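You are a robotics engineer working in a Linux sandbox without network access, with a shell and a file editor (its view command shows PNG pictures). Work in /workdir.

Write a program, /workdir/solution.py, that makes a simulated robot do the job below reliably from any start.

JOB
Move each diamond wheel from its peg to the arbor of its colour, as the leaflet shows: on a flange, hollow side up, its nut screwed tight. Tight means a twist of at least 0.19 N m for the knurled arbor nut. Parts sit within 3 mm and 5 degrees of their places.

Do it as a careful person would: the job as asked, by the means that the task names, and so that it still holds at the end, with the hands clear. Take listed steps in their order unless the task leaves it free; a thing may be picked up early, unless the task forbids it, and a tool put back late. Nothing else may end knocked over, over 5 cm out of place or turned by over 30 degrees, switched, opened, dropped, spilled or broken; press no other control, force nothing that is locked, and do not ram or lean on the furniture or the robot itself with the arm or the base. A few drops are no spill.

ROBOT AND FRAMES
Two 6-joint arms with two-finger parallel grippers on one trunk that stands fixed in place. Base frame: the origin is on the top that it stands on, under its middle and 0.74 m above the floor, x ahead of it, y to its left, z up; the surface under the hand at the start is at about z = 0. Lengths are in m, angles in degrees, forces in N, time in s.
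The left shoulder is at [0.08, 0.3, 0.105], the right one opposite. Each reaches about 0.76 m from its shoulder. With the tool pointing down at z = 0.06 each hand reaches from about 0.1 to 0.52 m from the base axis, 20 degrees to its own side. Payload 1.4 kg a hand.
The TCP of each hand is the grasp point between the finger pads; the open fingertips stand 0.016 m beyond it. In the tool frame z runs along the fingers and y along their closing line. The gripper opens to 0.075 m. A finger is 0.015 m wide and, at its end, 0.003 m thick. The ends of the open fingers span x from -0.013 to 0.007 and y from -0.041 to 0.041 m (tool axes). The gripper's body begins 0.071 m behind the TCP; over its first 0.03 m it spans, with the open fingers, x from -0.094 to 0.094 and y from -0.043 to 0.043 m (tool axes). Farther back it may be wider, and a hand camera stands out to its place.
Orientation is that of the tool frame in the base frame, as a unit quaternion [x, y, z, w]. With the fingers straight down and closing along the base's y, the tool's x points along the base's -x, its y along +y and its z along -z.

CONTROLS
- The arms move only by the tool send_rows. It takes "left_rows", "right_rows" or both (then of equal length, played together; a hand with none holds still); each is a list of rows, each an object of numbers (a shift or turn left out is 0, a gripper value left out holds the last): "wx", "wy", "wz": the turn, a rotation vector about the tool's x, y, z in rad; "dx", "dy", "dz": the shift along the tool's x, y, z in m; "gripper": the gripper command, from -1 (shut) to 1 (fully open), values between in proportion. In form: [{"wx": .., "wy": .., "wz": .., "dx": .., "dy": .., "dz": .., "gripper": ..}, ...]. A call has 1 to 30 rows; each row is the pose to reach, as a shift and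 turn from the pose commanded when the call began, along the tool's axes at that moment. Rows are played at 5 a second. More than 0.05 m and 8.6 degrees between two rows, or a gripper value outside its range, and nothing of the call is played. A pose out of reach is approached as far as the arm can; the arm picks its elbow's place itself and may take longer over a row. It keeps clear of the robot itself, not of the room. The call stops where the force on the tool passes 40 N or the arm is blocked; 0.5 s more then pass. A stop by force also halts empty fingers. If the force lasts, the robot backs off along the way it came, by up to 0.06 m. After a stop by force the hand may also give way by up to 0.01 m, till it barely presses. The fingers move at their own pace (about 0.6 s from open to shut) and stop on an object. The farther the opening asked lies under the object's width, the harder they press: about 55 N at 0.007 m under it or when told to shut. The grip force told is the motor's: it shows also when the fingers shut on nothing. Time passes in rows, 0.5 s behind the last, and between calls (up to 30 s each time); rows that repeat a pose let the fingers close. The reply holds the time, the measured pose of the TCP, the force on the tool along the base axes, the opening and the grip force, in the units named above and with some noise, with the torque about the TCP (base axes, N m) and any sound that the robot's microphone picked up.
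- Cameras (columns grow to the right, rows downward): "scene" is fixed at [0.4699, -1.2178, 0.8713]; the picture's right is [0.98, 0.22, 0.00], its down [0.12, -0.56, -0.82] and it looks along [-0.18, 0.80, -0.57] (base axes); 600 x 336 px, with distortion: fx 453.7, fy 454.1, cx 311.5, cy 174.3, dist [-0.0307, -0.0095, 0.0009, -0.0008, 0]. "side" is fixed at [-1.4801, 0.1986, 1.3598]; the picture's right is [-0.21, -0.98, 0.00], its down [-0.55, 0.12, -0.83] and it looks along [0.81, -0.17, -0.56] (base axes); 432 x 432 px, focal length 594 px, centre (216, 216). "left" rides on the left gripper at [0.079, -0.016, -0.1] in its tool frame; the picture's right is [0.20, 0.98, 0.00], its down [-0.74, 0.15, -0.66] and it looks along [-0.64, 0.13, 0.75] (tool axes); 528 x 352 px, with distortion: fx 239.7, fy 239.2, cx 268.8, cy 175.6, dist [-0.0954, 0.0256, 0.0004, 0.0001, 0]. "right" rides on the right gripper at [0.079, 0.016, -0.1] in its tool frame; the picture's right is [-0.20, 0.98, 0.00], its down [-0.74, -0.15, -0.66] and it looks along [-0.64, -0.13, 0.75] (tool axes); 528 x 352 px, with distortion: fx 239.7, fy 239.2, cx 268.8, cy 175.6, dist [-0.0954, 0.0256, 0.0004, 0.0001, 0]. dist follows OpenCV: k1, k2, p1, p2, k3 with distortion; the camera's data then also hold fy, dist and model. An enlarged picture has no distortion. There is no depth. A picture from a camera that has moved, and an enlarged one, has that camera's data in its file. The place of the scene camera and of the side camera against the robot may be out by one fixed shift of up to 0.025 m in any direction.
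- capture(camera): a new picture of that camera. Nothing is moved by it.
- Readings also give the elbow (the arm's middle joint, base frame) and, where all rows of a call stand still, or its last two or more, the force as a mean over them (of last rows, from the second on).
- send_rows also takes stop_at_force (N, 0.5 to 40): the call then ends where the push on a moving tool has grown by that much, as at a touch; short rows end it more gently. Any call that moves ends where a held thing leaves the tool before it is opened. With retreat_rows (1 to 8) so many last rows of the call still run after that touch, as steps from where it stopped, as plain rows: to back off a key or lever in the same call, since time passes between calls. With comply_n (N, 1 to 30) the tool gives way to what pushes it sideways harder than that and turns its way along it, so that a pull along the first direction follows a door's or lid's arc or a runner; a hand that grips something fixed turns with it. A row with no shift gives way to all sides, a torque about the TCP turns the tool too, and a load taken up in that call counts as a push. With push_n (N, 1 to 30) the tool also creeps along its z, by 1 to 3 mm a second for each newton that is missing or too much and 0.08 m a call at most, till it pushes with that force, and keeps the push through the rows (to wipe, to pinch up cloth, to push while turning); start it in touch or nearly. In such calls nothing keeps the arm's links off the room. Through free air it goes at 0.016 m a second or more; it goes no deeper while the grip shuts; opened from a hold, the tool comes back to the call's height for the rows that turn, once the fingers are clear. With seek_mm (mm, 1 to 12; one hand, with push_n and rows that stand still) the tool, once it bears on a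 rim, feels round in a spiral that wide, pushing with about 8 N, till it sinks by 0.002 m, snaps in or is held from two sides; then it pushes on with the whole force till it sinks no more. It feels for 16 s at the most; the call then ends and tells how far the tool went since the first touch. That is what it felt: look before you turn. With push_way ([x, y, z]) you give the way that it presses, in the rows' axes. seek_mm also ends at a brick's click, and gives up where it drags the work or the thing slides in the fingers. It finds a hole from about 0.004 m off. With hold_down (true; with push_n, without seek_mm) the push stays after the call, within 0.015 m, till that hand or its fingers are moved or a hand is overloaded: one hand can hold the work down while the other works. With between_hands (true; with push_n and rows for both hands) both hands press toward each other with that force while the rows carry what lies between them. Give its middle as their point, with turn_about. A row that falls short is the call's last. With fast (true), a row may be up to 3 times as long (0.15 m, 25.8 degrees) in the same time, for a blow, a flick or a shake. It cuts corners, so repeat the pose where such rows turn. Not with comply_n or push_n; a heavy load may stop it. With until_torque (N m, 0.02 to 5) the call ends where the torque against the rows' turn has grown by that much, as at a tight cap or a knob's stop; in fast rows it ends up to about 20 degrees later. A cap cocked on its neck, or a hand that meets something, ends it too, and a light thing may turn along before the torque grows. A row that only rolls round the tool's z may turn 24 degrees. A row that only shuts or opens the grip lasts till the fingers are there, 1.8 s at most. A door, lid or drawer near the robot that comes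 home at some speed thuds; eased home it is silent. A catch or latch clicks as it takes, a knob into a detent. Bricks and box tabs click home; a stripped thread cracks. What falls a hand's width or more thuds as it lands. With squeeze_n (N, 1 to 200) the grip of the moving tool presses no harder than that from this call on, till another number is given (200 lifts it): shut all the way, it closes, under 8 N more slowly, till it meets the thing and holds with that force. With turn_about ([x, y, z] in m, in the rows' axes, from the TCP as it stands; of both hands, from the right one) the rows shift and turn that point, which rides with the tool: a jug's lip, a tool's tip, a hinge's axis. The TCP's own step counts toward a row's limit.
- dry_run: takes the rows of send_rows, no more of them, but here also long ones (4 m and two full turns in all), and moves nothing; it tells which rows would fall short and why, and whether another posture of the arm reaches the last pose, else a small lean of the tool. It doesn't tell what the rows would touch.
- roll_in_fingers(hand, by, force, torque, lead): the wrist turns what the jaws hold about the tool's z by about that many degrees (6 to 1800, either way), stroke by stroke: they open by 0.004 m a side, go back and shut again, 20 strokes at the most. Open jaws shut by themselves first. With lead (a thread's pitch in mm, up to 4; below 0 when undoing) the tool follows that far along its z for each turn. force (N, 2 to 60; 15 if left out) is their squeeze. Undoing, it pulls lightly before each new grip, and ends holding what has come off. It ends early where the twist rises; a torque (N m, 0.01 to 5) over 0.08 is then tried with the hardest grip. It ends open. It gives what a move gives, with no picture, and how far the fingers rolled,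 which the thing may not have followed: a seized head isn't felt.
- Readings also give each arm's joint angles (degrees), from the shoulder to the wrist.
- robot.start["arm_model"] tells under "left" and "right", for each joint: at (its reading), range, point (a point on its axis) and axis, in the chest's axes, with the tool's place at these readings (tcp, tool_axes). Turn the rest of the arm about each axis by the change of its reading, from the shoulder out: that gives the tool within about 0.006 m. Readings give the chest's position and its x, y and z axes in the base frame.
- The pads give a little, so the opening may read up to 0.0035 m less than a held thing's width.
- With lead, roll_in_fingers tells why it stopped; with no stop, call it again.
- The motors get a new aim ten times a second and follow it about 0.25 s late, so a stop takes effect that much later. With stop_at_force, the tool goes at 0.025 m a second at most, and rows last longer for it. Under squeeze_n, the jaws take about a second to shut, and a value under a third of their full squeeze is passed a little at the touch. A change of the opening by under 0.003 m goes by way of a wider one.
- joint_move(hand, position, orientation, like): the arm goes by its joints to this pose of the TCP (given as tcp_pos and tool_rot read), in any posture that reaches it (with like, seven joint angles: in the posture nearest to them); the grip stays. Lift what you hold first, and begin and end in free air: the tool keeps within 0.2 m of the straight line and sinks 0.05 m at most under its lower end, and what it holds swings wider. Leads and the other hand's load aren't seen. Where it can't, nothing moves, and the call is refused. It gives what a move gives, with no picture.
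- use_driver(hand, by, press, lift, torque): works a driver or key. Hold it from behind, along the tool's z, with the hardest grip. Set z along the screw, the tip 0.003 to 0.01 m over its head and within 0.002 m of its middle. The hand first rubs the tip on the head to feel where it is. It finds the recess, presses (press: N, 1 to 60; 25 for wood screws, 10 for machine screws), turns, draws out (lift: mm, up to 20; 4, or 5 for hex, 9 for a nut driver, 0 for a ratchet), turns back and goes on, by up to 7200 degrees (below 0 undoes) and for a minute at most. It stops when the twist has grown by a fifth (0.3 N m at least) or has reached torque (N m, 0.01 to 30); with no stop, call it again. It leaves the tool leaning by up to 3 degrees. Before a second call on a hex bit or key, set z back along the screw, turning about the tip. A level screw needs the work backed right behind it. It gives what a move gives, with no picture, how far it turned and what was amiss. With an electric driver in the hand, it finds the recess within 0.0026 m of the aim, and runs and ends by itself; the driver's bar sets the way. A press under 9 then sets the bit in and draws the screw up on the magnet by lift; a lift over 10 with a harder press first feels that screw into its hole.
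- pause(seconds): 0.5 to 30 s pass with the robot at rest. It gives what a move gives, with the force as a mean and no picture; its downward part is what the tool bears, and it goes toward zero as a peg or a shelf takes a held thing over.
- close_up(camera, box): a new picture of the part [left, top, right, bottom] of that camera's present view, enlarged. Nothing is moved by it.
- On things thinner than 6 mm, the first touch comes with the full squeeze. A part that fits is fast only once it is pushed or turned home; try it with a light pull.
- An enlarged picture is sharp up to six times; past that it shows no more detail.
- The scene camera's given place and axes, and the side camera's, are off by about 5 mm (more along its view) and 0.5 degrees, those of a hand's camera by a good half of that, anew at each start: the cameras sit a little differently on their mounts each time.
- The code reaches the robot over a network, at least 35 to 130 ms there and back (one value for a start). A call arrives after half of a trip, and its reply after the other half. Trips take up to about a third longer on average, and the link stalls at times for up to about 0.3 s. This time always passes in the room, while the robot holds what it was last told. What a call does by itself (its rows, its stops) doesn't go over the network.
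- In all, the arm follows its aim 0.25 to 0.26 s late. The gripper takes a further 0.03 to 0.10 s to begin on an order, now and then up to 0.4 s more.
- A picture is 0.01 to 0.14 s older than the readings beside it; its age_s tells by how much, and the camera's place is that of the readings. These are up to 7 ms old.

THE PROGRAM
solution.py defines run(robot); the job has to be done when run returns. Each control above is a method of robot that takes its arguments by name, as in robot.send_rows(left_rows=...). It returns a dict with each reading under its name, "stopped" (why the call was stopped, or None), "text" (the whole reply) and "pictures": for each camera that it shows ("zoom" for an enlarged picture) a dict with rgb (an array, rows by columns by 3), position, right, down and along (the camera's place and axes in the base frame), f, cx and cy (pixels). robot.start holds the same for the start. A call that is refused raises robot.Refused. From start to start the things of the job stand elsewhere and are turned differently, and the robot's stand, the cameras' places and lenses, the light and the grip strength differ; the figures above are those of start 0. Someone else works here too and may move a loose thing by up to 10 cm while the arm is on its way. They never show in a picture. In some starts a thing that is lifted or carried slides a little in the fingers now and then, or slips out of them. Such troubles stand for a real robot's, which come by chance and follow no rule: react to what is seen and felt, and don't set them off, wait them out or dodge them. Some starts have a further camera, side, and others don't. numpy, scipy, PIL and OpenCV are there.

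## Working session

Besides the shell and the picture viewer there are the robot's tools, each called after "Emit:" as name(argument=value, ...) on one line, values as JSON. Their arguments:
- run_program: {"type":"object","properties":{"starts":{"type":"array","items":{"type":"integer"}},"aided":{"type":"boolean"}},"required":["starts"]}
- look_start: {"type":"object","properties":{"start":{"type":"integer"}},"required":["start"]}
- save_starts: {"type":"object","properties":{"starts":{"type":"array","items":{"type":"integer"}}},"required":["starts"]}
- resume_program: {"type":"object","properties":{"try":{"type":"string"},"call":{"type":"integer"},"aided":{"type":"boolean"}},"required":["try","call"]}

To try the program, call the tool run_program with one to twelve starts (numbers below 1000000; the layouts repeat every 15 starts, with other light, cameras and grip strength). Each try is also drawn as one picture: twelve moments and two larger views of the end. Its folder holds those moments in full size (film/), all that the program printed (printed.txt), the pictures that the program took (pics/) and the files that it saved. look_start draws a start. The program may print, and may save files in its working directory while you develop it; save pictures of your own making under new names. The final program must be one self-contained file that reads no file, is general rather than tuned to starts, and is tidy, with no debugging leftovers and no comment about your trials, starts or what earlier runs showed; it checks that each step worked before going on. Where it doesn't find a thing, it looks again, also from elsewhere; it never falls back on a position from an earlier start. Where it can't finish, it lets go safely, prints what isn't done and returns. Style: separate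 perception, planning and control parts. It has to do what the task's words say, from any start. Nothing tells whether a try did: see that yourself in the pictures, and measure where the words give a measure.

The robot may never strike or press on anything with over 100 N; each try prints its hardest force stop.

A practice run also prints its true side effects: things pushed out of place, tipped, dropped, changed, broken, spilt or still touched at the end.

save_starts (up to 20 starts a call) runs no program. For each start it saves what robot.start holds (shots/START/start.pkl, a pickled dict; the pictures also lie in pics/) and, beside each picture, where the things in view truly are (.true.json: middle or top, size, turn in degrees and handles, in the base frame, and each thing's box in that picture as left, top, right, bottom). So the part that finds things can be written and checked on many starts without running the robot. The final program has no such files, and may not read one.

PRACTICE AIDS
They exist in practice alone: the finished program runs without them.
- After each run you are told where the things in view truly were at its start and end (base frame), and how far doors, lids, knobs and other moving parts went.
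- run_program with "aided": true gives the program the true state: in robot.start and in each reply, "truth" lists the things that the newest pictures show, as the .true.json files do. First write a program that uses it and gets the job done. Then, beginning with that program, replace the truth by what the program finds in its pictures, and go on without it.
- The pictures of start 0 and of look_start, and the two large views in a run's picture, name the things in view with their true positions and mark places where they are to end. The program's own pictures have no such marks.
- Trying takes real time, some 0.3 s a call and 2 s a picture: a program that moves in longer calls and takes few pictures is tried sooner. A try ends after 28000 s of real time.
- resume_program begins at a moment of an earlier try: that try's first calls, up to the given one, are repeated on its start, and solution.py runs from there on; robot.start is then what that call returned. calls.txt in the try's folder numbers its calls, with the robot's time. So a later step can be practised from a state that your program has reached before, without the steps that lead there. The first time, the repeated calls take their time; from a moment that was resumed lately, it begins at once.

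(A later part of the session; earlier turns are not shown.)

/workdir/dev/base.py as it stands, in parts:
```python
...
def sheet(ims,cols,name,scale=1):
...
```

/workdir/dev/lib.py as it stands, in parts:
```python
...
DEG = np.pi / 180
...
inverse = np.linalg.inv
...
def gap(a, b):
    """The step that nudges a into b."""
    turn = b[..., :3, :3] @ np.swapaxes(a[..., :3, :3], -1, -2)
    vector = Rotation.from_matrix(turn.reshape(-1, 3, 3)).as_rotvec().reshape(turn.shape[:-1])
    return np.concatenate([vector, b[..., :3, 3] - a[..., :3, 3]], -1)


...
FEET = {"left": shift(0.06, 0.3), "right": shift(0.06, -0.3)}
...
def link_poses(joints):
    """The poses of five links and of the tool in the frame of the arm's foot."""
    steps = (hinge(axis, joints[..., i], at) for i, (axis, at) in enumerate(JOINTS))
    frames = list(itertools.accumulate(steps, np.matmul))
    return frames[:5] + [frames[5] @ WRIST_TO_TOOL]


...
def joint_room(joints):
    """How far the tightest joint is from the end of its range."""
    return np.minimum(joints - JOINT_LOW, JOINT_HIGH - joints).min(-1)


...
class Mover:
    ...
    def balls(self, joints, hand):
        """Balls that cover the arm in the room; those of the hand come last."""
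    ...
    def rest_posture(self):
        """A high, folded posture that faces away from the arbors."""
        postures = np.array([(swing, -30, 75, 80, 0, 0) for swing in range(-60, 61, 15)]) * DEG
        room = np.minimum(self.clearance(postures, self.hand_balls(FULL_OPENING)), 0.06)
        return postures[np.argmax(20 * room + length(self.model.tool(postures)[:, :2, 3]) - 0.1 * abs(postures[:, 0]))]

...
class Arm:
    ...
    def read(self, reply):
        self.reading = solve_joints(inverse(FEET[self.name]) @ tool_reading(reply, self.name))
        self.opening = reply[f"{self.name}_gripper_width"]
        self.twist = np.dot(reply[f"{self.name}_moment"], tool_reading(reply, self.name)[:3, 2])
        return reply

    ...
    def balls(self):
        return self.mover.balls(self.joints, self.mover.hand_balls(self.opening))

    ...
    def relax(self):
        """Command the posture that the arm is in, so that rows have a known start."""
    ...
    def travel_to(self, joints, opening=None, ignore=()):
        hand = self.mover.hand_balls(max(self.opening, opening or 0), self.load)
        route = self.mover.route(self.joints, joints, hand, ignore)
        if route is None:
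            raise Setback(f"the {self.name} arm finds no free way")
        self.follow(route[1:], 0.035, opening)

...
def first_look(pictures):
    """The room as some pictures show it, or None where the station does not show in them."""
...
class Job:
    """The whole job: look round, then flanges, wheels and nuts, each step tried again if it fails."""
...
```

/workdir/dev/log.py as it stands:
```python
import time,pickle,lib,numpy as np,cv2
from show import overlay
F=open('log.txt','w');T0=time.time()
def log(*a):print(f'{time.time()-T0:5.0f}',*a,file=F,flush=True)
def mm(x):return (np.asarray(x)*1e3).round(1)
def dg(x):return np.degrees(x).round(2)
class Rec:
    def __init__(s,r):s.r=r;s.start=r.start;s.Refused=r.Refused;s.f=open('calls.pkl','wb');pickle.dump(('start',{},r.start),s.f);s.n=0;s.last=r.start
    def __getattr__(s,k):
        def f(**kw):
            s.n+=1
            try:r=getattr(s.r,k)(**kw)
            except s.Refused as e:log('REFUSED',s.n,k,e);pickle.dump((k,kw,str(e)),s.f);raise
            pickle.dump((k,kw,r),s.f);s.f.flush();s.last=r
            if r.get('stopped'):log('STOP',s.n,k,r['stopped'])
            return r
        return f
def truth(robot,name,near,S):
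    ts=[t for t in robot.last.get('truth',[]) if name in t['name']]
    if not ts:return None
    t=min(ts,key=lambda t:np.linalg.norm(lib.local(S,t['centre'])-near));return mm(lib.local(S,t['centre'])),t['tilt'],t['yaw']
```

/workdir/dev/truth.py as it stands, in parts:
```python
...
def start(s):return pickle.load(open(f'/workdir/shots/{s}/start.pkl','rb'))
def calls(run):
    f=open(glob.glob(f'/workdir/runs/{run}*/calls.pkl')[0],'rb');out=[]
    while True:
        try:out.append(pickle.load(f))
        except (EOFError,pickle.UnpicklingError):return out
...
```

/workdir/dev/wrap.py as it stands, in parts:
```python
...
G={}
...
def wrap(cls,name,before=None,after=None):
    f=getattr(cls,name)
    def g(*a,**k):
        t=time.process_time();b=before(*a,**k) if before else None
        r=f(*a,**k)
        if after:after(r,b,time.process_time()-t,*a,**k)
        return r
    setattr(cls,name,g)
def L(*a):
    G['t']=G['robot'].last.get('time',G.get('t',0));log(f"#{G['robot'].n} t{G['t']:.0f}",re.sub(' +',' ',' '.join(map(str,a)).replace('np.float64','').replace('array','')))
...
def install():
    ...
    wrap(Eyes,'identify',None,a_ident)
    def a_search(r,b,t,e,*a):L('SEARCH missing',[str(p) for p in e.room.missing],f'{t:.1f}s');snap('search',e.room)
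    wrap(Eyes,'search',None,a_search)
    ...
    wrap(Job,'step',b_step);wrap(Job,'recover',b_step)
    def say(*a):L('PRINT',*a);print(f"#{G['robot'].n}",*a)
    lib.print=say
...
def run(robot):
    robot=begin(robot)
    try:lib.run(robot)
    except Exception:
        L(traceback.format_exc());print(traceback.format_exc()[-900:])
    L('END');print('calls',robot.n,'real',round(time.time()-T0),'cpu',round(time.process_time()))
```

```bash
cd /workdir && python - <<'EOF'
p='dev/wrap.py';s=open(p).read()
s=s.replace("def a_search(r,b,t,e,*a):L(","def a_search(r,b,t,e,name,shot):G['shot']=shot;L(")
open(p,'w').write(s)
EOF
cat runs/013_start{0,3,9}/log.txt | cut -c1-110; head -c 300 runs/013_start0/calls.txt; ls runs/013_start0/pics | head -5; python - <<'EOF'
import sys;sys.path.insert(0,'/workdir/dev')
from base import *
import truth as TR,glob
ims=[]
for n in (0,3,9,12):
    C=TR.calls(f'013_start{n}');ims.append(C[2][2]['pictures']['zoom']['rgb']);print(C[2][1],ims[-1].shape)
sheet(ims,2,'/workdir/v/a.png')
EOF
```

```text
   17 #3 t0  ident nut [-560. -262. 22.] 0.21 (([-578.4, -262.4, 0. ]), (0.0)) 0.3s
   18 #4 t0  ident nut [-560. -138. 22.] 0.21 (([-578.7, -124.9, 0. ]), (0.0)) 0.3s
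   20 #5 t0  ident nut [-552. -350. 22.] 0.23 (([-535.6, -369.9, -0. ]), (0.0)) 0.3s
   21 #6 t0  ident nut [ 40. -146. 22.] 0.62 (([ 21.5, -136.2, 0. ]), (0.0)) 0.3s
   23 #7 t0  ident flange [-242. -34. 7.] 0.65 (([-241.8, -33.3, 0. ]), (0.0)) 0.3s
   24 #8 t0  ident flange [-118. -120. 7.] 0.62 (([-119.4, -119.5, 0. ]), (0.0)) 0.3s
   25 #9 t0  ident flange [-70. 76. 7.] 0.32 (([-65.1, 80.6, -0. ]), (0.0)) 0.3s
   25 #9 t0 SEARCH missing ['nut', 'nut', 'flange'] 2.7s
   17 #3 t0  ident nut [ -64. -116. 22.] 0.61 (([ -46.7, -109.2, 0. ]), (0.0)) 0.3s
   19 #4 t0  ident nut [-26. 92. 22.] 0.2 (([-6.2, 93. , 0. ]), (0.0)) 0.4s
   20 #5 t0  ident nut [ 154. -214. 22.] 0.61 (([ 179.2, -197.2, 0. ]), (0.0)) 0.3s
   22 #6 t0  ident nut [-174. -206. 22.] 0.51 (([-180.1, -187. , 16.3]), (75.52)) 0.3s
   23 #7 t0  ident flange [-350. 266. 7.] 0.66 (([-349.8, 266.6, 0. ]), (0.0)) 0.1s
   24 #8 t0  ident flange [-262. 302. 7.] 0.67 (([-262.6, 303.3, 0. ]), (0.0)) 0.1s
   24 #8 t0 SEARCH missing ['nut', 'flange'] 1.9s
   11 #3 t0  ident nut [-560. -84. 22.] 0.14 (([-579.7, -80.9, 0. ]), (0.0)) 0.3s
   12 #4 t0  ident nut [-560. -170. 22.] 0.13 (([-576.1, -157.1, 0. ]), (0.0)) 0.3s
   13 #5 t0  ident nut [-554. -278. 22.] 0.16 (([-543.4, -263.6, -0. ]), (0.0)) 0.3s
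   14 #6 t0  ident nut [-560. -6. 22.] 0.19 (([-578.2, 5.5, 0. ]), (0.0)) 0.4s
   15 #7 t0  ident flange [12. 80. 7.] 0.69 (([11.6, 79.2, 0. ]), (0.0)) 0.0s
   16 #8 t0  ident flange [-248. -150. 7.] 0.67 (([-249.1, -150.1, 0. ]), (0.0)) 0.0s
   17 #9 t0  ident flange [-262. -52. 7.] 0.63 (([-261.5, -51.2, 0. ]), (0.0)) 0.3s
   17 #9 t0 SEARCH missing ['nut', 'nut', 'nut'] 2.0s
1 5.6 s capture
2 5.7 s close_up
3 6.0 s close_up
4 6.4 s close_up
5 6.8 s close_up
6 7.2 s close_up
7 7.7 s close_up
8 8.1 s close_up
9 8.4 s close_up
000_left.json
000_left.png
000_right.json
000_right.png
000_scene.json
{'camera': 'scene', 'box': [152, 126, 378, 252]} (332, 600, 3)
{'camera': 'scene', 'box': [182, 176, 444, 322]} (332, 600, 3)
{'camera': 'scene', 'box': [100, 108, 367, 258]} (332, 600, 3)
{'camera': 'scene', 'box': [128, 142, 396, 292]} (332, 600, 3)
```

View /workdir/v/a.png

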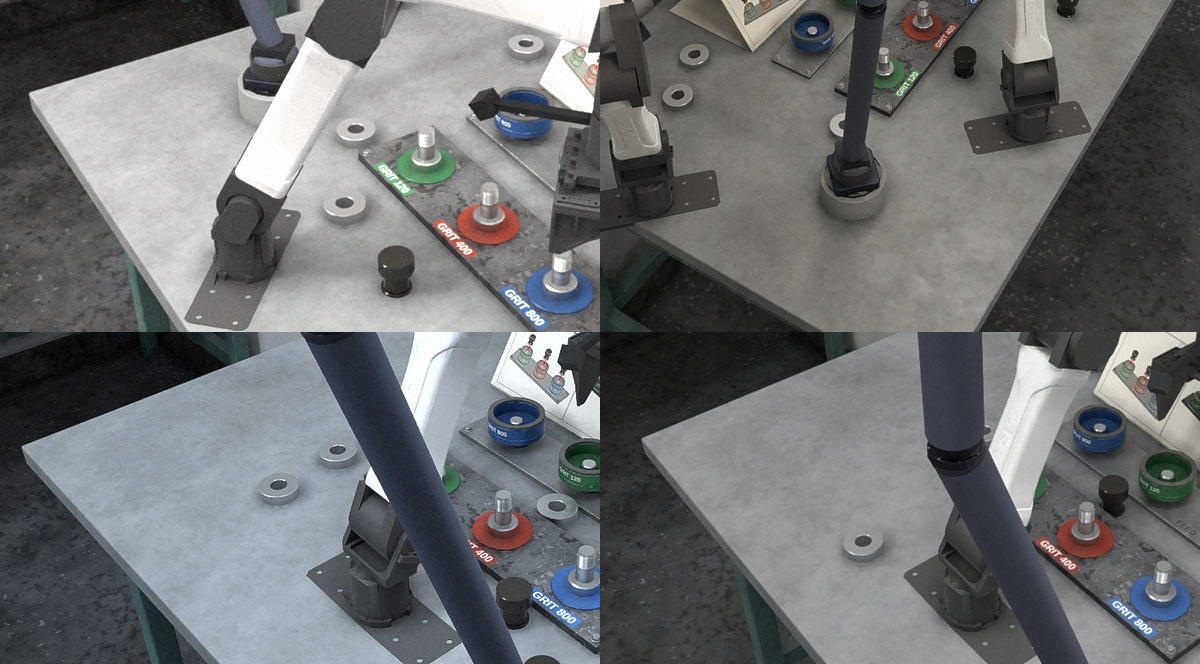

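Emit:
run_program(starts=[1,2,3,4,7,9,11,12], aided=true)

```text
start 1: the program ran to its end; ended at 214 s after 284 calls; force stops 0; side effects: wm flange1 is still touched; picture: runs/014_start1/film.png
truly, at the start (base frame, m): backing flange middle [0.102, 0.039, 0.007], turned -13.0 degrees; green diamond wheel middle [0.449, -0.053, 0.038], turned -45.0 degrees; backing flange middle [0.378, 0.241, 0.007], turned -52.0 degrees; red diamond wheel middle [0.541, -0.145, 0.038], turned -45.0 degrees; backing flange middle [0.195, 0.177, 0.007], turned -77.0 degrees; blue diamond wheel middle [0.357, 0.039, 0.038], turned -45.0 degrees; knurled arbor nut middle [0.509, -0.216, 0.022], turned 140.0 degrees; knurled arbor nut middle [0.622, -0.262, 0.022], turned 162.0 degrees; knurled arbor nut middle [0.318, -0.301, 0.022], turned 102.0 degrees; clamp disc middle [0.679, -0.445, 0.013], turned -5.0 degrees; wheel magazine leaflet middle [0.603, 0.018, 0.133], turned -47.0 degrees; grinding segment middle [0.73, -0.578, 0.049], turned 45.0 degrees; grinding segment middle [0.758, -0.55, 0.049], turned 45.0 degrees
truly, at the end (base frame, m): backing flange middle [0.438, -0.248, 0.035], turned -94.0 degrees; green diamond wheel middle [0.449, -0.053, 0.038], turned -45.0 degrees; backing flange middle [0.092, 0.001, 0.015], turned -23.0 degrees; red diamond wheel middle [0.541, -0.145, 0.038], turned -45.0 degrees; backing flange middle [0.346, -0.156, 0.035], turned -23.0 degrees; blue diamond wheel middle [0.357, 0.039, 0.038], turned -45.0 degrees; knurled arbor nut middle [0.509, -0.216, 0.022], turned 140.0 degrees; knurled arbor nut middle [0.622, -0.262, 0.022], turned 162.0 degrees; knurled arbor nut middle [0.318, -0.301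, 0.022], turned 102.0 degrees
hing moved.
#255 Setback: no nut can be brought to its arbor.
#256 Setback: it found no way there; nothing moved.
#257 Setback: it found no way there; nothing moved.
#257 Setback: no nut can be brought to its arbor.
#258 Setback: it found no way there; nothing moved.
#259 Setback: it found no way there; nothing moved.
#259 Setback: no nut can be brought to its arbor.
#260 Setback: it found no way there; nothing moved.
#261 Setback: it found no way there; nothing moved.
#261 Setback: no nut can be brought to its arbor.
#262 Setback: it found no way there; nothing moved.
#263 Setback: it found no way there; nothing moved.
#263 Setback: no nut can be brought to its arbor.
#264 Setback: it found no way there; nothing moved.
#265 Setback: it found no way there; nothing moved.
#265 Setback: no nut can be brought to its arbor.
#266 Setback: it found no way there; nothing moved.
#267 Setback: it found no way there; nothing moved.
#267 Setback: no nut can be brought to its arbor.
#268 Setback: it found no way there; nothing moved.
#269 Setback: it found no way there; nothing moved.
#269 Setback: no nut can be brought to its arbor.
#270 Setback: it found no way there; nothing moved.
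#271 Setback: it found no way there; nothing moved.
#271 Setback: no nut can be brought to its arbor.
#272 Setback: it found no way there; nothing moved.
#273 Setback: it found no way there; nothing moved.
#273 Setback: no nut can be brought to its arbor.
#274 Setback: it found no way there; nothing moved.
#275 Setback: it found no way there; nothing moved.
#275 Setback: no nut can be brought to its arbor.
#276 Setback: it found no way there; nothing moved.
#277 Setback: it found no way there; nothing moved.
#277 Setback: no nut can be brought to its arbor.
#278 Setback: it found no way there; nothing moved.
#279 Setback: it found no way there; nothing moved.
#279 Setback: no nut can be brought to its arbor.
#280 Setback: it found no way there; nothing moved.
#281 Setback: it found no way there; nothing moved.
#282 Setback: it found no way there; nothing moved.
#283 Setback: it found no way there; nothing moved.
#284 Setback: it found no way there; nothing moved.
#284 Not done: the flange of the green arbor.
#284 Not done: the wheel of the green arbor.
#284 Not done: the wheel of the red arbor.
#284 Not done: the wheel of the blue arbor.
#284 Not done: the nut of the green arbor.
#284 Not done: the nut of the red arbor.
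#284 Not done: the nut of the blue arbor.
calls 284 real 318 cpu 61

start 2: the program ran to its end; ended at 181 s after 270 calls; force stops 0; side effects: none; picture: runs/014_start2/film.png
truly, at the start (base frame, m): backing flange middle [0.145, -0.199, 0.007], turned 21.0 degrees; green diamond wheel middle [0.449, -0.053, 0.038], turned -45.0 degrees; backing flange middle [0.109, 0.032, 0.007], turned 135.0 degrees; red diamond wheel middle [0.541, -0.145, 0.038], turned -45.0 degrees; backing flange middle [0.061, 0.134, 0.007], turned 172.0 degrees; blue diamond wheel middle [0.357, 0.039, 0.038], turned -45.0 degrees; knurled arbor nut middle [0.379, -0.418, 0.022], turned -180.0 degrees; knurled arbor nut middle [0.231, -0.297, 0.022], turned 84.0 degrees; knurled arbor nut middle [0.616, -0.311, 0.022], turned 155.0 degrees; wheel magazine leaflet middle [0.559, 0.088, 0.133], turned -42.0 degrees; clamp disc middle [0.679, -0.445, 0.013], turned -5.0 degrees; grinding segment middle [0.73, -0.578, 0.049], turned 45.0 degrees
truly, at the end (base frame, m): backing flange middle [0.438, -0.248, 0.035], turned 14.0 degrees; green diamond wheel middle [0.449, -0.053, 0.038], turned -45.0 degrees; backing flange middle [0.346, -0.155, 0.035], turned 82.0 degrees; red diamond wheel middle [0.541, -0.145, 0.038], turned -45.0 degrees; backing flange middle [0.061, 0.134, 0.007], turned 172.0 degrees; blue diamond wheel middle [0.357, 0.039, 0.038], turned -45.0 degrees; knurled arbor nut middle [0.379, -0.418, 0.022], turned -180.0 degrees; knurled arbor nut middle [0.231, -0.297, 0.022], turned 84.0 degrees; knurled arbor nut middle [0.616, -0.311, 0.022], turned 155.0 degrees
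hing moved.
#241 Setback: no nut can be brought to its arbor.
#242 Setback: it found no way there; nothing moved.
#243 Setback: it found no way there; nothing moved.
#243 Setback: no nut can be brought to its arbor.
#244 Setback: it found no way there; nothing moved.
#245 Setback: it found no way there; nothing moved.
#245 Setback: no nut can be brought to its arbor.
#246 Setback: it found no way there; nothing moved.
#247 Setback: it found no way there; nothing moved.
#247 Setback: no nut can be brought to its arbor.
#248 Setback: it found no way there; nothing moved.
#249 Setback: it found no way there; nothing moved.
#249 Setback: no nut can be brought to its arbor.
#250 Setback: it found no way there; nothing moved.
#251 Setback: it found no way there; nothing moved.
#251 Setback: no nut can be brought to its arbor.
#252 Setback: it found no way there; nothing moved.
#253 Setback: it found no way there; nothing moved.
#253 Setback: no nut can be brought to its arbor.
#254 Setback: it found no way there; nothing moved.
#255 Setback: it found no way there; nothing moved.
#255 Setback: no nut can be brought to its arbor.
#256 Setback: it found no way there; nothing moved.
#257 Setback: it found no way there; nothing moved.
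#257 Setback: no nut can be brought to its arbor.
#258 Setback: it found no way there; nothing moved.
#259 Setback: it found no way there; nothing moved.
#259 Setback: no nut can be brought to its arbor.
#260 Setback: it found no way there; nothing moved.
#261 Setback: it found no way there; nothing moved.
#261 Setback: no nut can be brought to its arbor.
#262 Setback: it found no way there; nothing moved.
#263 Setback: it found no way there; nothing moved.
#263 Setback: no nut can be brought to its arbor.
#264 Setback: it found no way there; nothing moved.
#265 Setback: it found no way there; nothing moved.
#265 Setback: no nut can be brought to its arbor.
#266 Setback: it found no way there; nothing moved.
#267 Setback: it found no way there; nothing moved.
#268 Setback: it found no way there; nothing moved.
#269 Setback: it found no way there; nothing moved.
#270 Setback: it found no way there; nothing moved.
#270 Not done: the flange of the green arbor.
#270 Not done: the wheel of the green arbor.
#270 Not done: the wheel of the red arbor.
#270 Not done: the wheel of the blue arbor.
#270 Not done: the nut of the green arbor.
#270 Not done: the nut of the red arbor.
#270 Not done: the nut of the blue arbor.
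calls 270 real 255 cpu 57

start 3: the program ran to its end; ended at 1168 s after 575 calls; force stops 0; side effects: none; picture: runs/014_start3/film.png
truly, at the start (base frame, m): backing flange middle [0.338, 0.208, 0.007], turned 78.0 degrees; green diamond wheel middle [0.414, -0.088, 0.038], turned -45.0 degrees; backing flange middle [0.124, -0.013, 0.007], turned 104.0 degrees; red diamond wheel middle [0.506, -0.18, 0.038], turned -45.0 degrees; backing flange middle [0.251, 0.243, 0.007], turned -150.0 degrees; blue diamond wheel middle [0.322, 0.004, 0.038], turned -45.0 degrees; knurled arbor nut middle [0.202, -0.235, 0.022], turned 137.0 degrees; knurled arbor nut middle [0.623, -0.304, 0.022], turned 166.0 degrees; knurled arbor nut middle [0.3, -0.457, 0.022], turned -110.0 degrees; clamp disc middle [0.643, -0.481, 0.013], turned -5.0 degrees; wheel magazine leaflet middle [0.542, 0.023, 0.133], turned -47.0 degrees; grinding segment middle [0.722, -0.586, 0.049], turned 45.0 degrees; grinding segment middle [0.695, -0.613, 0.049], turned 45.0 degrees; grinding segment middle [0.75, -0.558, 0.049], turned 45.0 degrees
truly, at the end (base frame, m): backing flange middle [0.22, -0.099, 0.035], turned 120.0 degrees; green diamond wheel middle [0.219, -0.099, 0.056], turned 2.0 degrees; backing flange middle [0.403, -0.282, 0.035], turned 29.0 degrees; red diamond wheel middle [0.311, -0.191, 0.056], turned -42.0 degrees; backing flange middle [0.311, -0.191, 0.035], turned 161.0 degrees; blue diamond wheel middle [0.403, -0.283, 0.056], turned -93.0 degrees; knurled arbor nut middle [0.403, -0.283, 0.072], turned 47.0 degrees; knurled arbor nut middle [0.311, -0.191, 0.072], turned -137.0 degrees; knurled arbor nut middle [0.219, -0.099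, 0.072], turned -21.0 degrees
#354 Setback: the nut did not go over the stud.
#435 Setback: the fingers did not close on the nut.
calls 575 real 1425 cpu 70

start 4: the program ran to its end; ended at 506 s after 257 calls; force stops 0; side effects: none; picture: runs/014_start4/film.png
truly, at the start (base frame, m): backing flange middle [0.23, -0.236, 0.007], turned -160.0 degrees; green diamond wheel middle [0.414, -0.088, 0.038], turned -45.0 degrees; backing flange middle [0.17, 0.116, 0.007], turned -54.0 degrees; red diamond wheel middle [0.505, -0.179, 0.038], turned -45.0 degrees; backing flange middle [0.198, 0.03, 0.007], turned 3.0 degrees; blue diamond wheel middle [0.322, 0.004, 0.038], turned -45.0 degrees; knurled arbor nut middle [0.581, -0.273, 0.022], turned -133.0 degrees; knurled arbor nut middle [0.571, -0.35, 0.022], turned 53.0 degrees; knurled arbor nut middle [0.666, -0.23, 0.022], turned -82.0 degrees; wheel magazine leaflet middle [0.551, 0.049, 0.133], turned -45.0 degrees; clamp disc middle [0.643, -0.481, 0.013], turned -5.0 degrees; grinding segment middle [0.695, -0.613, 0.049], turned 45.0 degrees; grinding segment middle [0.722, -0.586, 0.049], turned 45.0 degrees; grinding segment middle [0.75, -0.558, 0.049], turned 45.0 degrees
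truly, at the end (base frame, m): backing flange middle [0.403, -0.283, 0.035], turned 162.0 degrees; green diamond wheel middle [0.219, -0.099, 0.056], turned -16.0 degrees; backing flange middle [0.219, -0.099, 0.035], turned -76.0 degrees; red diamond wheel middle [0.311, -0.191, 0.056], turned 5.0 degrees; backing flange middle [0.311, -0.19, 0.035], turned -26.0 degrees; blue diamond wheel middle [0.403, -0.283, 0.056], turned -97.0 degrees; knurled arbor nut middle [0.581, -0.273, 0.022], turned -133.0 degrees; knurled arbor nut middle [0.571, -0.35, 0.022], turned 53.0 degrees; knurled arbor nut middle [0.403, -0.283, 0.072], turned -81.0 degrees
#256 Setback: no nut can be brought to its arbor.
#256 Setback: no nut can be brought to its arbor.
#256 Setback: no nut can be brought to its arbor.
#256 Setback: no nut can be brought to its arbor.
#256 Setback: no nut can be brought to its arbor.
#256 Setback: no nut can be brought to its arbor.
#256 Setback: no nut can be brought to its arbor.
#256 Setback: no nut can be brought to its arbor.
#256 Setback: no nut can be brought to its arbor.
#256 Setback: no nut can be brought to its arbor.
#256 Setback: no nut can be brought to its arbor.
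#256 Setback: no nut can be brought to its arbor.
#256 Setback: no nut can be brought to its arbor.
#256 Setback: no nut can be brought to its arbor.
#256 Setback: no nut can be brought to its arbor.
#256 Setback: no nut can be brought to its arbor.
#256 Setback: no nut can be brought to its arbor.
#256 Setback: no nut can be brought to its arbor.
#256 Setback: no nut can be brought to its arbor.
#256 Setback: no nut can be brought to its arbor.
#256 Setback: no nut can be brought to its arbor.
#257 Not done: the nut of the green arbor.
#257 Not done: the nut of the red arbor.
calls 257 real 611 cpu 63

start 7: the program ran to its end; ended at 958 s after 478 calls; force stops 3, the hardest at 40 N; side effects: none; picture: runs/014_start7/film.png
truly, at the start (base frame, m): backing flange middle [0.148, 0.008, 0.007], turned -160.0 degrees; green diamond wheel middle [0.449, -0.053, 0.038], turned -45.0 degrees; backing flange middle [0.159, 0.125, 0.007], turned 158.0 degrees; red diamond wheel middle [0.541, -0.145, 0.038], turned -45.0 degrees; backing flange middle [0.308, 0.157, 0.007], turned -42.0 degrees; blue diamond wheel middle [0.357, 0.039, 0.038], turned -45.0 degrees; knurled arbor nut middle [0.73, -0.264, 0.022], turned -34.0 degrees; knurled arbor nut middle [0.351, -0.354, 0.022], turned 55.0 degrees; knurled arbor nut middle [0.586, -0.26, 0.022], turned 47.0 degrees; clamp disc middle [0.679, -0.445, 0.013], turned -5.0 degrees; wheel magazine leaflet middle [0.592, 0.075, 0.133], turned -45.0 degrees; grinding segment middle [0.73, -0.578, 0.049], turned 45.0 degrees; grinding segment middle [0.758, -0.55, 0.049], turned 45.0 degrees
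truly, at the end (base frame, m): backing flange middle [0.438, -0.248, 0.035], turned 132.0 degrees; green diamond wheel middle [0.254, -0.063, 0.056], turned -72.0 degrees; backing flange middle [0.346, -0.156, 0.035], turned 106.0 degrees; red diamond wheel middle [0.347, -0.156, 0.056], turned -119.0 degrees; backing flange middle [0.254, -0.064, 0.035], turned -169.0 degrees; blue diamond wheel middle [0.438, -0.248, 0.056], turned -43.0 degrees; knurled arbor nut middle [0.346, -0.156, 0.077], turned -3.0 degrees; knurled arbor nut middle [0.438, -0.247, 0.072], turned 33.0 degrees; knurled arbor nut middle [0.621, -0.27, 0.019], turned 83.0 degrees
#257 Setback: the fingers did not get round the nut.
#279 Setback: the fingers did not get round the nut.
#298 Setback: the fingers did not get round the nut.
#319 Setback: the fingers did not get round the nut.
#319 Setback: the right arm cannot reach.
#319 Setback: the right arm cannot reach.
#332 Setback: the fingers did not get round the nut.
#332 Setback: the right arm cannot reach.
#332 Setback: the right arm cannot reach.
#349 Setback: the fingers did not get round the nut.
#349 Setback: the right arm cannot reach.
#349 Setback: the right arm cannot reach.
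#363 Setback: the fingers did not get round the nut.
#363 Setback: the right arm cannot reach.
#363 Setback: the right arm cannot reach.
#369 Setback: the right arm was stopped: stopped in row 5 (right hand): the force on the tool passed its limit at 40 N (the readings are from after the stop); the commanded pose is now the measured one.
#382 Setback: the right arm was stopped: stopped in row 4 (right hand): the force on the tool passed its limit at 40 N (the readings are from after the stop); the commanded pose is now the measured one.
#384 Setback: the right arm was stopped: stopped in row 4 (right hand): the force on the tool passed its limit at 40 N (the readings are from after the stop); the commanded pose is now the measured one.
#384 Setback: the right arm cannot reach.
#397 Setback: the fingers did not get round the nut.
#397 Setback: the right arm cannot reach.
#397 Setback: the right arm cannot reach.
#410 Setback: the fingers did not get round the nut.
#424 Setback: the fingers did not get round the nut.
#424 Setback: the right arm cannot reach.
#424 Setback: the right arm cannot reach.
#476 Setback: no nut can be brought to its arbor.
#477 Setback: no nut can be brought to its arbor.
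#477 Setback: no nut can be brought to its arbor.
#477 Setback: no nut can be brought to its arbor.
#477 Setback: no nut can be brought to its arbor.
#477 Setback: no nut can be brought to its arbor.
#478 Not done: the nut of the green arbor.
#478 Not done: the nut of the red arbor.
calls 478 real 1058 cpu 65

start 9: the program ran to its end; ended at 869 s after 548 calls; force stops 0; side effects: none; picture: runs/014_start9/film.png
truly, at the start (base frame, m): backing flange middle [0.087, 0.545, 0.007], turned -145.0 degrees; green diamond wheel middle [0.38, 0.295, 0.038], turned -90.0 degrees; backing flange middle [0.315, 0.284, 0.007], turned -12.0 degrees; red diamond wheel middle [0.38, 0.165, 0.038], turned -90.0 degrees; backing flange middle [0.185, 0.557, 0.007], turned 33.0 degrees; blue diamond wheel middle [0.38, 0.425, 0.038], turned -90.0 degrees; knurled arbor nut middle [0.489, -0.043, 0.022], turned 13.0 degrees; knurled arbor nut middle [0.097, 0.091, 0.022], turned 101.0 degrees; knurled arbor nut middle [0.154, 0.19, 0.022], turned 159.0 degrees; grinding segment middle [0.402, -0.275, 0.049], turned 0.0 degrees; grinding segment middle [0.363, -0.275, 0.049], turned 0.0 degrees; grinding segment middle [0.324, -0.275, 0.049], turned 0.0 degrees; grinding segment middle [0.285, -0.275, 0.049], turned 0.0 degrees; segment holder middle [0.305, -0.275, 0.011], turned -90.0 degrees; wheel magazine leaflet middle [0.548, 0.345, 0.133], turned -91.0 degrees; grinding segment middle [0.246, -0.275, 0.049], turned 0.0 degrees
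truly, at the end (base frame, m): backing flange middle [0.235, 0.165, 0.035], turned 95.0 degrees; green diamond wheel middle [0.234, 0.425, 0.056], turned -50.0 degrees; red diamond wheel middle [0.235, 0.295, 0.056], turned 138.0 degrees; backing flange middle [0.235, 0.295, 0.035], turned -39.0 degrees; blue diamond wheel middle [0.235, 0.165, 0.056], turned 40.0 degrees; knurled arbor nut middle [0.456, 0.129, 0.019], turned 146.0 degrees; knurled arbor nut middle [0.235, 0.165, 0.072], turned 138.0 degrees; knurled arbor nut middle [0.154, 0.19, 0.022], turned 159.0 degrees; grinding segment middle [0.207, -0.275, 0.049], turned 0.0 degrees; grinding segment middle [0.246, -0.275, 0.049], turned 0.0 degrees; brass wedge middle [0.205, -0.64, 0.026], turned 0.0 degrees; grinding segment middle [0.285, -0.275, 0.049], turned 0.0 degrees; grinding segment middle [0.324, -0.275, 0.049], turned 0.0 degrees; grinding segment middle [0.363, -0.275, 0.049], turned 0.0 degrees; segment holder middle [0.305, -0.275, 0.011], turned -90.0 degrees
#166 Setback: the left arm was stopped: stopped in row 12 (left hand): the held thing left the tool; the commanded pose is now the measured one.
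#179 Setback: the left arm was stopped: stopped in row 10 (left hand): the held thing left the tool; the commanded pose is now the measured one.
#441 Setback: the left arm was stopped: stopped in row 10 (left hand): the held thing left the tool; the commanded pose is now the measured one.
#461 Setback: the left arm was stopped: stopped in row 12 (left hand): the held thing left the tool; the commanded pose is now the measured one.
#547 Setback: no nut can be brought to its arbor.
#547 Setback: no nut can be brought to its arbor.
#547 Setback: no nut can be brought to its arbor.
#547 Setback: no nut can be brought to its arbor.
#547 Setback: no nut can be brought to its arbor.
#547 Setback: no nut can be brought to its arbor.
#547 Setback: no nut can be brought to its arbor.
#547 Setback: no nut can be brought to its arbor.
#547 Setback: no nut can be brought to its arbor.
#547 Setback: no nut can be brought to its arbor.
#547 Setback: no nut can be brought to its arbor.
#547 Setback: no nut can be brought to its arbor.
#547 Setback: no nut can be brought to its arbor.
#547 Setback: no nut can be brought to its arbor.
#547 Setback: no nut can be brought to its arbor.
#547 Setback: no nut can be brought to its arbor.
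#547 Setback: no nut can be brought to its arbor.
#547 Setback: no nut can be brought to its arbor.
#547 Setback: no nut can be brought to its arbor.
#547 Setback: no nut can be brought to its arbor.
#548 Not done: the nut of the green arbor.
#548 Not done: the nut of the red arbor.
calls 548 real 1147 cpu 142

start 11: the program ran to its end; ended at 754 s after 384 calls; force stops 0; side effects: none; picture: runs/014_start11/film.png
truly, at the start (base frame, m): backing flange middle [0.133, 0.039, 0.007], turned 119.0 degrees; green diamond wheel middle [0.378, -0.053, 0.038], turned -45.0 degrees; backing flange middle [0.048, 0.149, 0.007], turned -99.0 degrees; red diamond wheel middle [0.47, -0.145, 0.038], turned -45.0 degrees; backing flange middle [0.144, -0.194, 0.007], turned 15.0 degrees; blue diamond wheel middle [0.286, 0.039, 0.038], turned -45.0 degrees; knurled arbor nut middle [0.62, -0.261, 0.022], turned -116.0 degrees; knurled arbor nut middle [0.486, -0.336, 0.022], turned 18.0 degrees; knurled arbor nut middle [0.381, -0.371, 0.022], turned 125.0 degrees; clamp disc middle [0.608, -0.445, 0.013], turned -5.0 degrees; wheel magazine leaflet middle [0.517, 0.024, 0.133], turned -45.0 degrees; grinding segment middle [0.659, -0.578, 0.049], turned 45.0 degrees; grinding segment middle [0.687, -0.55, 0.049], turned 45.0 degrees; segment holder middle [0.728, -0.509, 0.011], turned -45.0 degrees; grinding segment middle [0.77, -0.468, 0.049], turned 45.0 degrees; grinding segment middle [0.797, -0.44, 0.049], turned 45.0 degrees
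truly, at the end (base frame, m): backing flange middle [0.183, -0.064, 0.035], turned 81.0 degrees; green diamond wheel middle [0.184, -0.064, 0.056], turned -27.0 degrees; backing flange middle [0.048, 0.149, 0.007], turned -99.0 degrees; red diamond wheel middle [0.47, -0.145, 0.038], turned -45.0 degrees; backing flange middle [0.367, -0.247, 0.035], turned 8.0 degrees; blue diamond wheel middle [0.367, -0.247, 0.056], turned -97.0 degrees; knurled arbor nut middle [0.62, -0.261, 0.022], turned -116.0 degrees; knurled arbor nut middle [0.184, -0.064, 0.072], turned 116.0 degrees; knurled arbor nut middle [0.368, -0.247, 0.072], turned 148.0 degrees
 arm was stopped: out of reach.
#151 Setback: the right arm was stopped: out of reach.
#154 Setback: the right arm was stopped: out of reach.
#157 Setback: the right arm was stopped: out of reach.
#160 Setback: the right arm was stopped: out of reach.
#211 Setback: no wheel can be brought to its arbor.
#211 Setback: no wheel can be brought to its arbor.
#211 Setback: no wheel can be brought to its arbor.
#211 Setback: no wheel can be brought to its arbor.
#211 Setback: no wheel can be brought to its arbor.
#211 Setback: no wheel can be brought to its arbor.
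#211 Setback: no wheel can be brought to its arbor.
#211 Setback: no wheel can be brought to its arbor.
#211 Setback: no wheel can be brought to its arbor.
#211 Setback: no wheel can be brought to its arbor.
#211 Setback: no wheel can be brought to its arbor.
#211 Setback: no wheel can be brought to its arbor.
#211 Setback: no wheel can be brought to its arbor.
#211 Setback: no wheel can be brought to its arbor.
#211 Setback: no wheel can be brought to its arbor.
#211 Setback: no wheel can be brought to its arbor.
#211 Setback: no wheel can be brought to its arbor.
#211 Setback: no wheel can be brought to its arbor.
#211 Setback: no wheel can be brought to its arbor.
#211 Setback: no wheel can be brought to its arbor.
#211 Setback: no wheel can be brought to its arbor.
#211 Setback: no wheel can be brought to its arbor.
#383 Setback: no nut can be brought to its arbor.
#383 Setback: no nut can be brought to its arbor.
#383 Setback: no nut can be brought to its arbor.
#383 Setback: no nut can be brought to its arbor.
#383 Setback: no nut can be brought to its arbor.
#383 Setback: no nut can be brought to its arbor.
#383 Setback: no nut can be brought to its arbor.
#383 Setback: no nut can be brought to its arbor.
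#383 Setback: no nut can be brought to its arbor.
#383 Setback: no nut can be brought to its arbor.
#383 Setback: no nut can be brought to its arbor.
#383 Setback: no nut can be brought to its arbor.
#383 Setback: no nut can be brought to its arbor.
#383 Setback: no nut can be brought to its arbor.
#383 Setback: no nut can be brought to its arbor.
#383 Setback: no nut can be brought to its arbor.
#383 Setback: no nut can be brought to its arbor.
#383 Setback: no nut can be brought to its arbor.
#383 Setback: no nut can be brought to its arbor.
#384 Not done: the flange of the red arbor.
#384 Not done: the wheel of the red arbor.
#384 Not done: the nut of the red arbor.
calls 384 real 890 cpu 51

start 12: the program ran to its end; ended at 716 s after 363 calls; force stops 0; side effects: none; picture: runs/014_start12/film.png
truly, at the start (base frame, m): backing flange middle [0.27, 0.549, 0.007], turned -88.0 degrees; green diamond wheel middle [0.38, 0.295, 0.038], turned -90.0 degrees; backing flange middle [0.015, 0.467, 0.007], turned -52.0 degrees; red diamond wheel middle [0.38, 0.165, 0.038], turned -90.0 degrees; backing flange middle [0.517, 0.588, 0.007], turned 21.0 degrees; blue diamond wheel middle [0.38, 0.425, 0.038], turned -90.0 degrees; knurled arbor nut middle [0.322, 0.08, 0.022], turned 55.0 degrees; knurled arbor nut middle [0.482, 0.004, 0.022], turned -36.0 degrees; knurled arbor nut middle [0.308, 0.322, 0.022], turned 89.0 degrees; grinding segment middle [0.402, -0.275, 0.049], turned 0.0 degrees; grinding segment middle [0.363, -0.275, 0.049], turned 0.0 degrees; grinding segment middle [0.324, -0.275, 0.049], turned 0.0 degrees; grinding segment middle [0.285, -0.275, 0.049], turned 0.0 degrees; wheel magazine leaflet middle [0.548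, 0.311, 0.133], turned -93.0 degrees; segment holder middle [0.305, -0.275, 0.011], turned -90.0 degrees; grinding segment middle [0.246, -0.275, 0.049], turned 0.0 degrees
truly, at the end (base frame, m): backing flange middle [0.235, 0.425, 0.035], turned -103.0 degrees; green diamond wheel middle [0.235, 0.425, 0.056], turned -58.0 degrees; backing flange middle [0.235, 0.165, 0.035], turned 157.0 degrees; red diamond wheel middle [0.235, 0.295, 0.056], turned -61.0 degrees; backing flange middle [0.235, 0.295, 0.035], turned 23.0 degrees; blue diamond wheel middle [0.235, 0.165, 0.056], turned -145.0 degrees; knurled arbor nut middle [0.322, 0.08, 0.022], turned 55.0 degrees; knurled arbor nut middle [0.235, 0.425, 0.072], turned -178.0 degrees; knurled arbor nut middle [0.235, 0.165, 0.072], turned 44.0 degrees; grinding segment middle [0.207, -0.275, 0.049], turned 0.0 degrees; grinding segment middle [0.246, -0.275, 0.049], turned 0.0 degrees; brass wedge middle [0.205, -0.64, 0.026], turned 0.0 degrees; grinding segment middle [0.285, -0.275, 0.049], turned 0.0 degrees; grinding segment middle [0.324, -0.275, 0.049], turned 0.0 degrees; grinding segment middle [0.363, -0.275, 0.049], turned 0.0 degrees; segment holder middle [0.305, -0.275, 0.011], turned -90.0 degrees
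#362 Setback: no nut can be brought to its arbor.
#362 Setback: no nut can be brought to its arbor.
#362 Setback: no nut can be brought to its arbor.
#362 Setback: no nut can be brought to its arbor.
#362 Setback: no nut can be brought to its arbor.
#362 Setback: no nut can be brought to its arbor.
#362 Setback: no nut can be brought to its arbor.
#362 Setback: no nut can be brought to its arbor.
#362 Setback: no nut can be brought to its arbor.
#362 Setback: no nut can be brought to its arbor.
#362 Setback: no nut can be brought to its arbor.
#362 Setback: no nut can be brought to its arbor.
#362 Setback: no nut can be brought to its arbor.
#362 Setback: no nut can be brought to its arbor.
#362 Setback: no nut can be brought to its arbor.
#362 Setback: no nut can be brought to its arbor.
#362 Setback: no nut can be brought to its arbor.
#362 Setback: no nut can be brought to its arbor.
#362 Setback: no nut can be brought to its arbor.
#363 Not done: the nut of the red arbor.
calls 363 real 881 cpu 56
```

```bash
awk 'NR%10==2' /tmp/mon.txt
```

```text
awk: fatal: cannot open file `/tmp/mon.txt' for reading: No such file or directory
```

```bash
cd /workdir && cat > lg <<'EOF'
#!/bin/bash
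# lg RUN FROM TO [exclude-regex]
awk -v a=$2 -v b=$3 '{n=substr($2,2)+0} n>=a && n<=b' /workdir/runs/$1/log.txt | grep -Ev "${4:-XXXX}" | cut -c7-${W:-190}
EOF
chmod +x lg; for n in 1 2 11; do echo == $n; k=$(grep -m1 PRINT runs/014_start$n/log.txt | awk '{print substr($2,2)}'); ./lg 014_start$n $((k-5)) $((k+1)) 'ident|look' | head -16; done
python - <<'EOF'
import sys;sys.path.insert(0,'/workdir/dev')
import truth as TR
for n in (1,2,11):
    C=TR.calls(f'014_start{n}/'[:-1]+'/../014_start%d'%n) if 0 else None
    import pickle
    f=open(f'/workdir/runs/014_start{n}/calls.pkl','rb');i=0;k=0
    while k<1:
        c=pickle.load(f)
        if not isinstance(c[2],str) and 'out of reach' in c[2]['text']:print(n,i,[l for l in c[2]['text'].split('\n') if not l.startswith(('left','chest','time'))]);k+=1
        i+=1
EOF
```

```text
== 1
#91 t145  jaws 0.0 48.8
#92 t148  mv r [-0.1 0.6 -8.5 7.8 -0. -0. ] err [-0. -0.2 1.8 0.8 -0. -0. ] [ 2.6 -8.5 -11.5] F [0.9, 2.1, -1.1] tw 0.01 w 48.8
#92 t148 == put
#92 t148  route 3 [ 85. -15. 141. 12. -0. 2.] 0.5s
#93 t153  mv r [ 25.6 -73.7 100.5 -29.2 1.8 2.6] err [ 0. -0.5 -0. 1.2 -0.1 -0.1] [ 2.2 -3.1 0.2] F [1.3, -1.5, 0.9] tw -0.05 w 47.6
#95 t153 LOAD flange True 0.76 [-295.9 -65.4 24.9] slip [ 0.07 -1.53 -0.06] [ 4.9 -0.2 4.2] lean 0.63 true-seen [ 1.7 1.2 -0.9] tilt 0 yaw -23.0
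#95 t153 == lower
#96 t154 PRINT Setback: the right arm was stopped: out of reach.
#96 t154 STEP
#97 t154 PRINT Setback: it found no way there; nothing moved.
#97 t154 STEP
== 2
#75 t114  mv r [ 0.5 -0.8 7.8 -9.3 0.9 0.6] err [-0.1 0.3 -0.4 0.2 -0.4 0. ] [-0.2 0.9 0.2] F [1.6, 0.0, -1.2] tw 0.02 w 48.8
#76 t115  jaws 75.0 74.7
#77 t118  mv r [ 0. -1.7 -9.7 11.4 -0. 0. ] err [-0.1 -0.2 -0.1 0.2 -0. 0. ] [ 0.3 -0.8 1.2] F [2.8, 1.8, 0.5] tw 0.03 w 74.7
#79 t118 MEASURE flange True 0.79 [-0.4 0.5 28. ] moved [-0.4 0.5 0. ] lean 0.04 seat red arbor true-seen [-0.3 -0.4 -0. ] tilt 0 yaw 82.0
#79 t118 STEP flange
#79 t118 PLAN flange [-408.1 3.6 -0. ] -> green arbor ('right', (0.41), (-5.0), (75.0), ([86., 36., 74., 62., -4., 98.]), ([-130., 0., 28.])) 0.3s
#79 t118 == take
#79 t118  route 3 [86. 36. 74. 62. -4. 98.] 0.6s
#80 t123 PRINT Setback: the right arm was stopped: out of reach.
#80 t123 STEP
== 11
#92 t116  mv r [-0.1 -0.6 7.3 -9. -0.3 -0.1] err [-0.1 0.5 -0.4 0.3 0.2 0.2] [ 0.6 0.3 -0.6] F [0.6, 2.1, -1.6] tw 0.0 w 48.6
#93 t117  jaws 75.0 74.8
#94 t120  mv r [-0.2 -2.4 -9.2 11.6 0. -0.2] err [-0. -0. -0.2 0.3 -0. 0. ] [ 0. -0.3 1.2] F [-0.1, -1.0, -0.5] tw -0.02 w 74.8
#96 t120 MEASURE flange True 0.83 [-130.4 -0.1 28. ] moved [-0.4 -0.1 -0. ] lean 0.02 seat green arbor true-seen [ 0.3 -0.5 0. ] tilt 0 yaw 81.0
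#96 t120 STEP flange
#96 t120 PLAN flange [-377.9 53.8 0. ] -> red arbor ('right', (0.67), (-15.0), (75.0), ([ 81., 45., 61., 74., -16., 77.]), ([ 0., 0., 28.])) 0.3s
#96 t120 == take
#96 t120  route 3 [ 81. 45. 61. 74. -16. 77.] 0.3s
#97 t124 PRINT Setback: the right arm was stopped: out of reach.
#97 t124 STEP
1 96 ['right_tcp_pos: [0.0817, 0.0099, 0.0487]', 'right_tool_rot: [-0.629, 0.697, 0.24, 0.246]', 'right_force: [0.2, -0.1, 2.3]', 'right_moment: [-0.12, 0.08, 0.01]', 'right_gripper_width: 0.0476', 'right_grasp_force: 57.4', 'right_joint angles: [85.4, -13.6, 0.0, 141.0, 12.4, 89.3, 1.5]', 'right_elbow: [0.057, -0.3422, 0.362]', "right hand out of reach, approached as far as the arm can: row 2 (row 2: the arm would meet the robot's body; short by 0.009 m and 0.0 degrees)", "right joints allow a turn about the tool's z of: [100.0, 0.0]"]
2 80 ['right_tcp_pos: [0.0514, 0.1714, 0.0818]', 'right_tool_rot: [0.081, 0.991, 0.097, -0.037]', 'right_force: [0.4, -1.5, 2.8]', 'right_moment: [-0.14, -0.11, 0.03]', 'right_gripper_width: 0.0747', 'right_grasp_force: 0.1', 'right_joint angles: [84.2, 34.0, 0.0, 72.1, 62.8, 85.6, 93.9]', 'right_elbow: [0.077, -0.133, 0.3239]', "right hand out of reach, approached as far as the arm can: row 15 (row 15: the arm would meet the robot's body; short by 0.01 m and 1.0 degrees)", "right joints allow a turn about the tool's z of: [0.0, -30.0]"]
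11 97 ['right_tcp_pos: [0.0461, 0.1519, 0.077]', 'right_tool_rot: [-0.048, 0.99, 0.043, -0.125]', 'right_force: [-2.6, -12.2, -2.4]', 'right_moment: [0.1, -0.11, 0.06]', 'right_gripper_width: 0.0748', 'right_grasp_force: 0.2', 'right_joint angles: [81.0, 41.6, 0.0, 62.5, 74.0, 74.9, 75.8]', 'right_elbow: [0.0909, -0.1071, 0.302]', "right hand out of reach, approached as far as the arm can: row 13 (row 13: the arm would meet the robot's body; short by 0.005 m and 1.0 degrees)", "right joints allow a turn about the tool's z of: [0.0, -40.0]"]
```

```bash
cd /workdir && python - <<'EOF'
p='dev/wrap.py';s=open(p).read()
s=s.replace('''def say(*a):L('PRINT',*a);print(f"#{G['robot'].n}",*a)''','''def say(*a):L('PRINT',*a);G.setdefault('said',{}).setdefault(re.sub(r'Setback: |stopped in row \\d+ \\(\\w+ hand\\): |; the commanded.*|the \\w+ arm was stopped: ','',a[0])[:60],[]).append(G['robot'].n)''')
s=s.replace("L('END');print(","L('END');print(*[f'{k} {v[:4]}x{len(v)};' for k,v in G.get('said',{}).items()],")
open(p,'w').write(s)
p='dev/truth.py';s=open(p).read()
s=s.replace("glob.glob(f'/workdir/runs/{run}*/calls.pkl')[0]","sorted(glob.glob(f'/workdir/runs/{run}*/calls.pkl'),key=len)[0]")
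open(p,'w').write(s)
EOF
cat > solution.py <<'EOF'
import sys;sys.path.insert(0,'/workdir/dev')
from wrap import *
def run(robot):
    room=first_look(robot.start['pictures']);job=Job(robot,room)
    a,b=job.arms
    b.mover.other_arm=a.balls();b.travel_to(b.mover.rest_posture());a.mover.other_arm=b.balls()
    a.travel_to(np.array([55,20,75,75,0,0])*DEG);a.relax()
    T0=FEET[a.name]@link_poses(a.command)[-1];rng=np.random.default_rng(0);out=[];t=time.time()
    while time.time()-t<240:
        q=rng.uniform((60,-25,30,20,-25,-110),(60,65,145,85,25,110))*DEG
        if rng.random()<.6:q[3]=np.pi-q[1]-q[2];q[4]=0
        T=link_poses(q)[-1]
        if joint_room(q)<0 or not 0<T[2,3]<.3 or T[2,2]>-.5:continue
        qs=np.vstack([np.linspace(a.command,q,4)[1:],[q+np.eye(6)[0]*k*2*DEG for k in range(1,28)]])
        mv=gap(np.eye(4),inverse(T0)@FEET[a.name]@link_poses(qs)[-1])
        try:r=robot.dry_run(**{a.name+'_rows':[dict(zip(("wx","wy","wz","dx","dy","dz"),m.tolist())) for m in mv]})
        except robot.Refused as e:r={'text':'REF '+str(e)}
        out.append((qs,r['text']))
    pickle.dump((out,b.reading),open('dry.pkl','wb'));print(len(out),list(r),out[0][1][:500])
EOF
```

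```text
(no output)
```

Emit:
run_program(starts=[2], aided=true)

```text
start 2: the program ran to its end; ended at 48 s after 431 calls; force stops 0; side effects: none; picture: runs/015_start2/film.png
truly, at the start (base frame, m): backing flange middle [0.145, -0.199, 0.007], turned 21.0 degrees; green diamond wheel middle [0.449, -0.053, 0.038], turned -45.0 degrees; backing flange middle [0.109, 0.032, 0.007], turned 135.0 degrees; red diamond wheel middle [0.541, -0.145, 0.038], turned -45.0 degrees; backing flange middle [0.061, 0.134, 0.007], turned 172.0 degrees; blue diamond wheel middle [0.357, 0.039, 0.038], turned -45.0 degrees; knurled arbor nut middle [0.379, -0.418, 0.022], turned -180.0 degrees; knurled arbor nut middle [0.231, -0.297, 0.022], turned 84.0 degrees; knurled arbor nut middle [0.616, -0.311, 0.022], turned 155.0 degrees; wheel magazine leaflet middle [0.559, 0.088, 0.133], turned -42.0 degrees; clamp disc middle [0.679, -0.445, 0.013], turned -5.0 degrees; grinding segment middle [0.73, -0.578, 0.049], turned 45.0 degrees
truly, at the end (base frame, m): backing flange middle [0.145, -0.199, 0.007], turned 21.0 degrees; green diamond wheel middle [0.449, -0.053, 0.038], turned -45.0 degrees; backing flange middle [0.109, 0.032, 0.007], turned 135.0 degrees; red diamond wheel middle [0.541, -0.145, 0.038], turned -45.0 degrees; backing flange middle [0.061, 0.134, 0.007], turned 172.0 degrees; blue diamond wheel middle [0.357, 0.039, 0.038], turned -45.0 degrees; knurled arbor nut middle [0.379, -0.418, 0.022], turned -180.0 degrees; knurled arbor nut middle [0.231, -0.297, 0.022], turned 84.0 degrees; knurled arbor nut middle [0.616, -0.311, 0.022], turned 155.0 degrees; wheel magazine leaflet middle [0.559, 0.088, 0.133],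 turned -42.0 degrees
426 ['stopped', 'text', 'right hand would fall short', 'truth', 'pictures'] right hand would fall short: row 24, 25, 26, 27, 28, 29, 30 (row 24: the arm would meet the robot's body; short by 0.006 m and 2.0 degrees; no clear posture reaches the last pose from here; it does with the tool turned by [10.0, -11.0, 0.0] degrees about the base axes)
```

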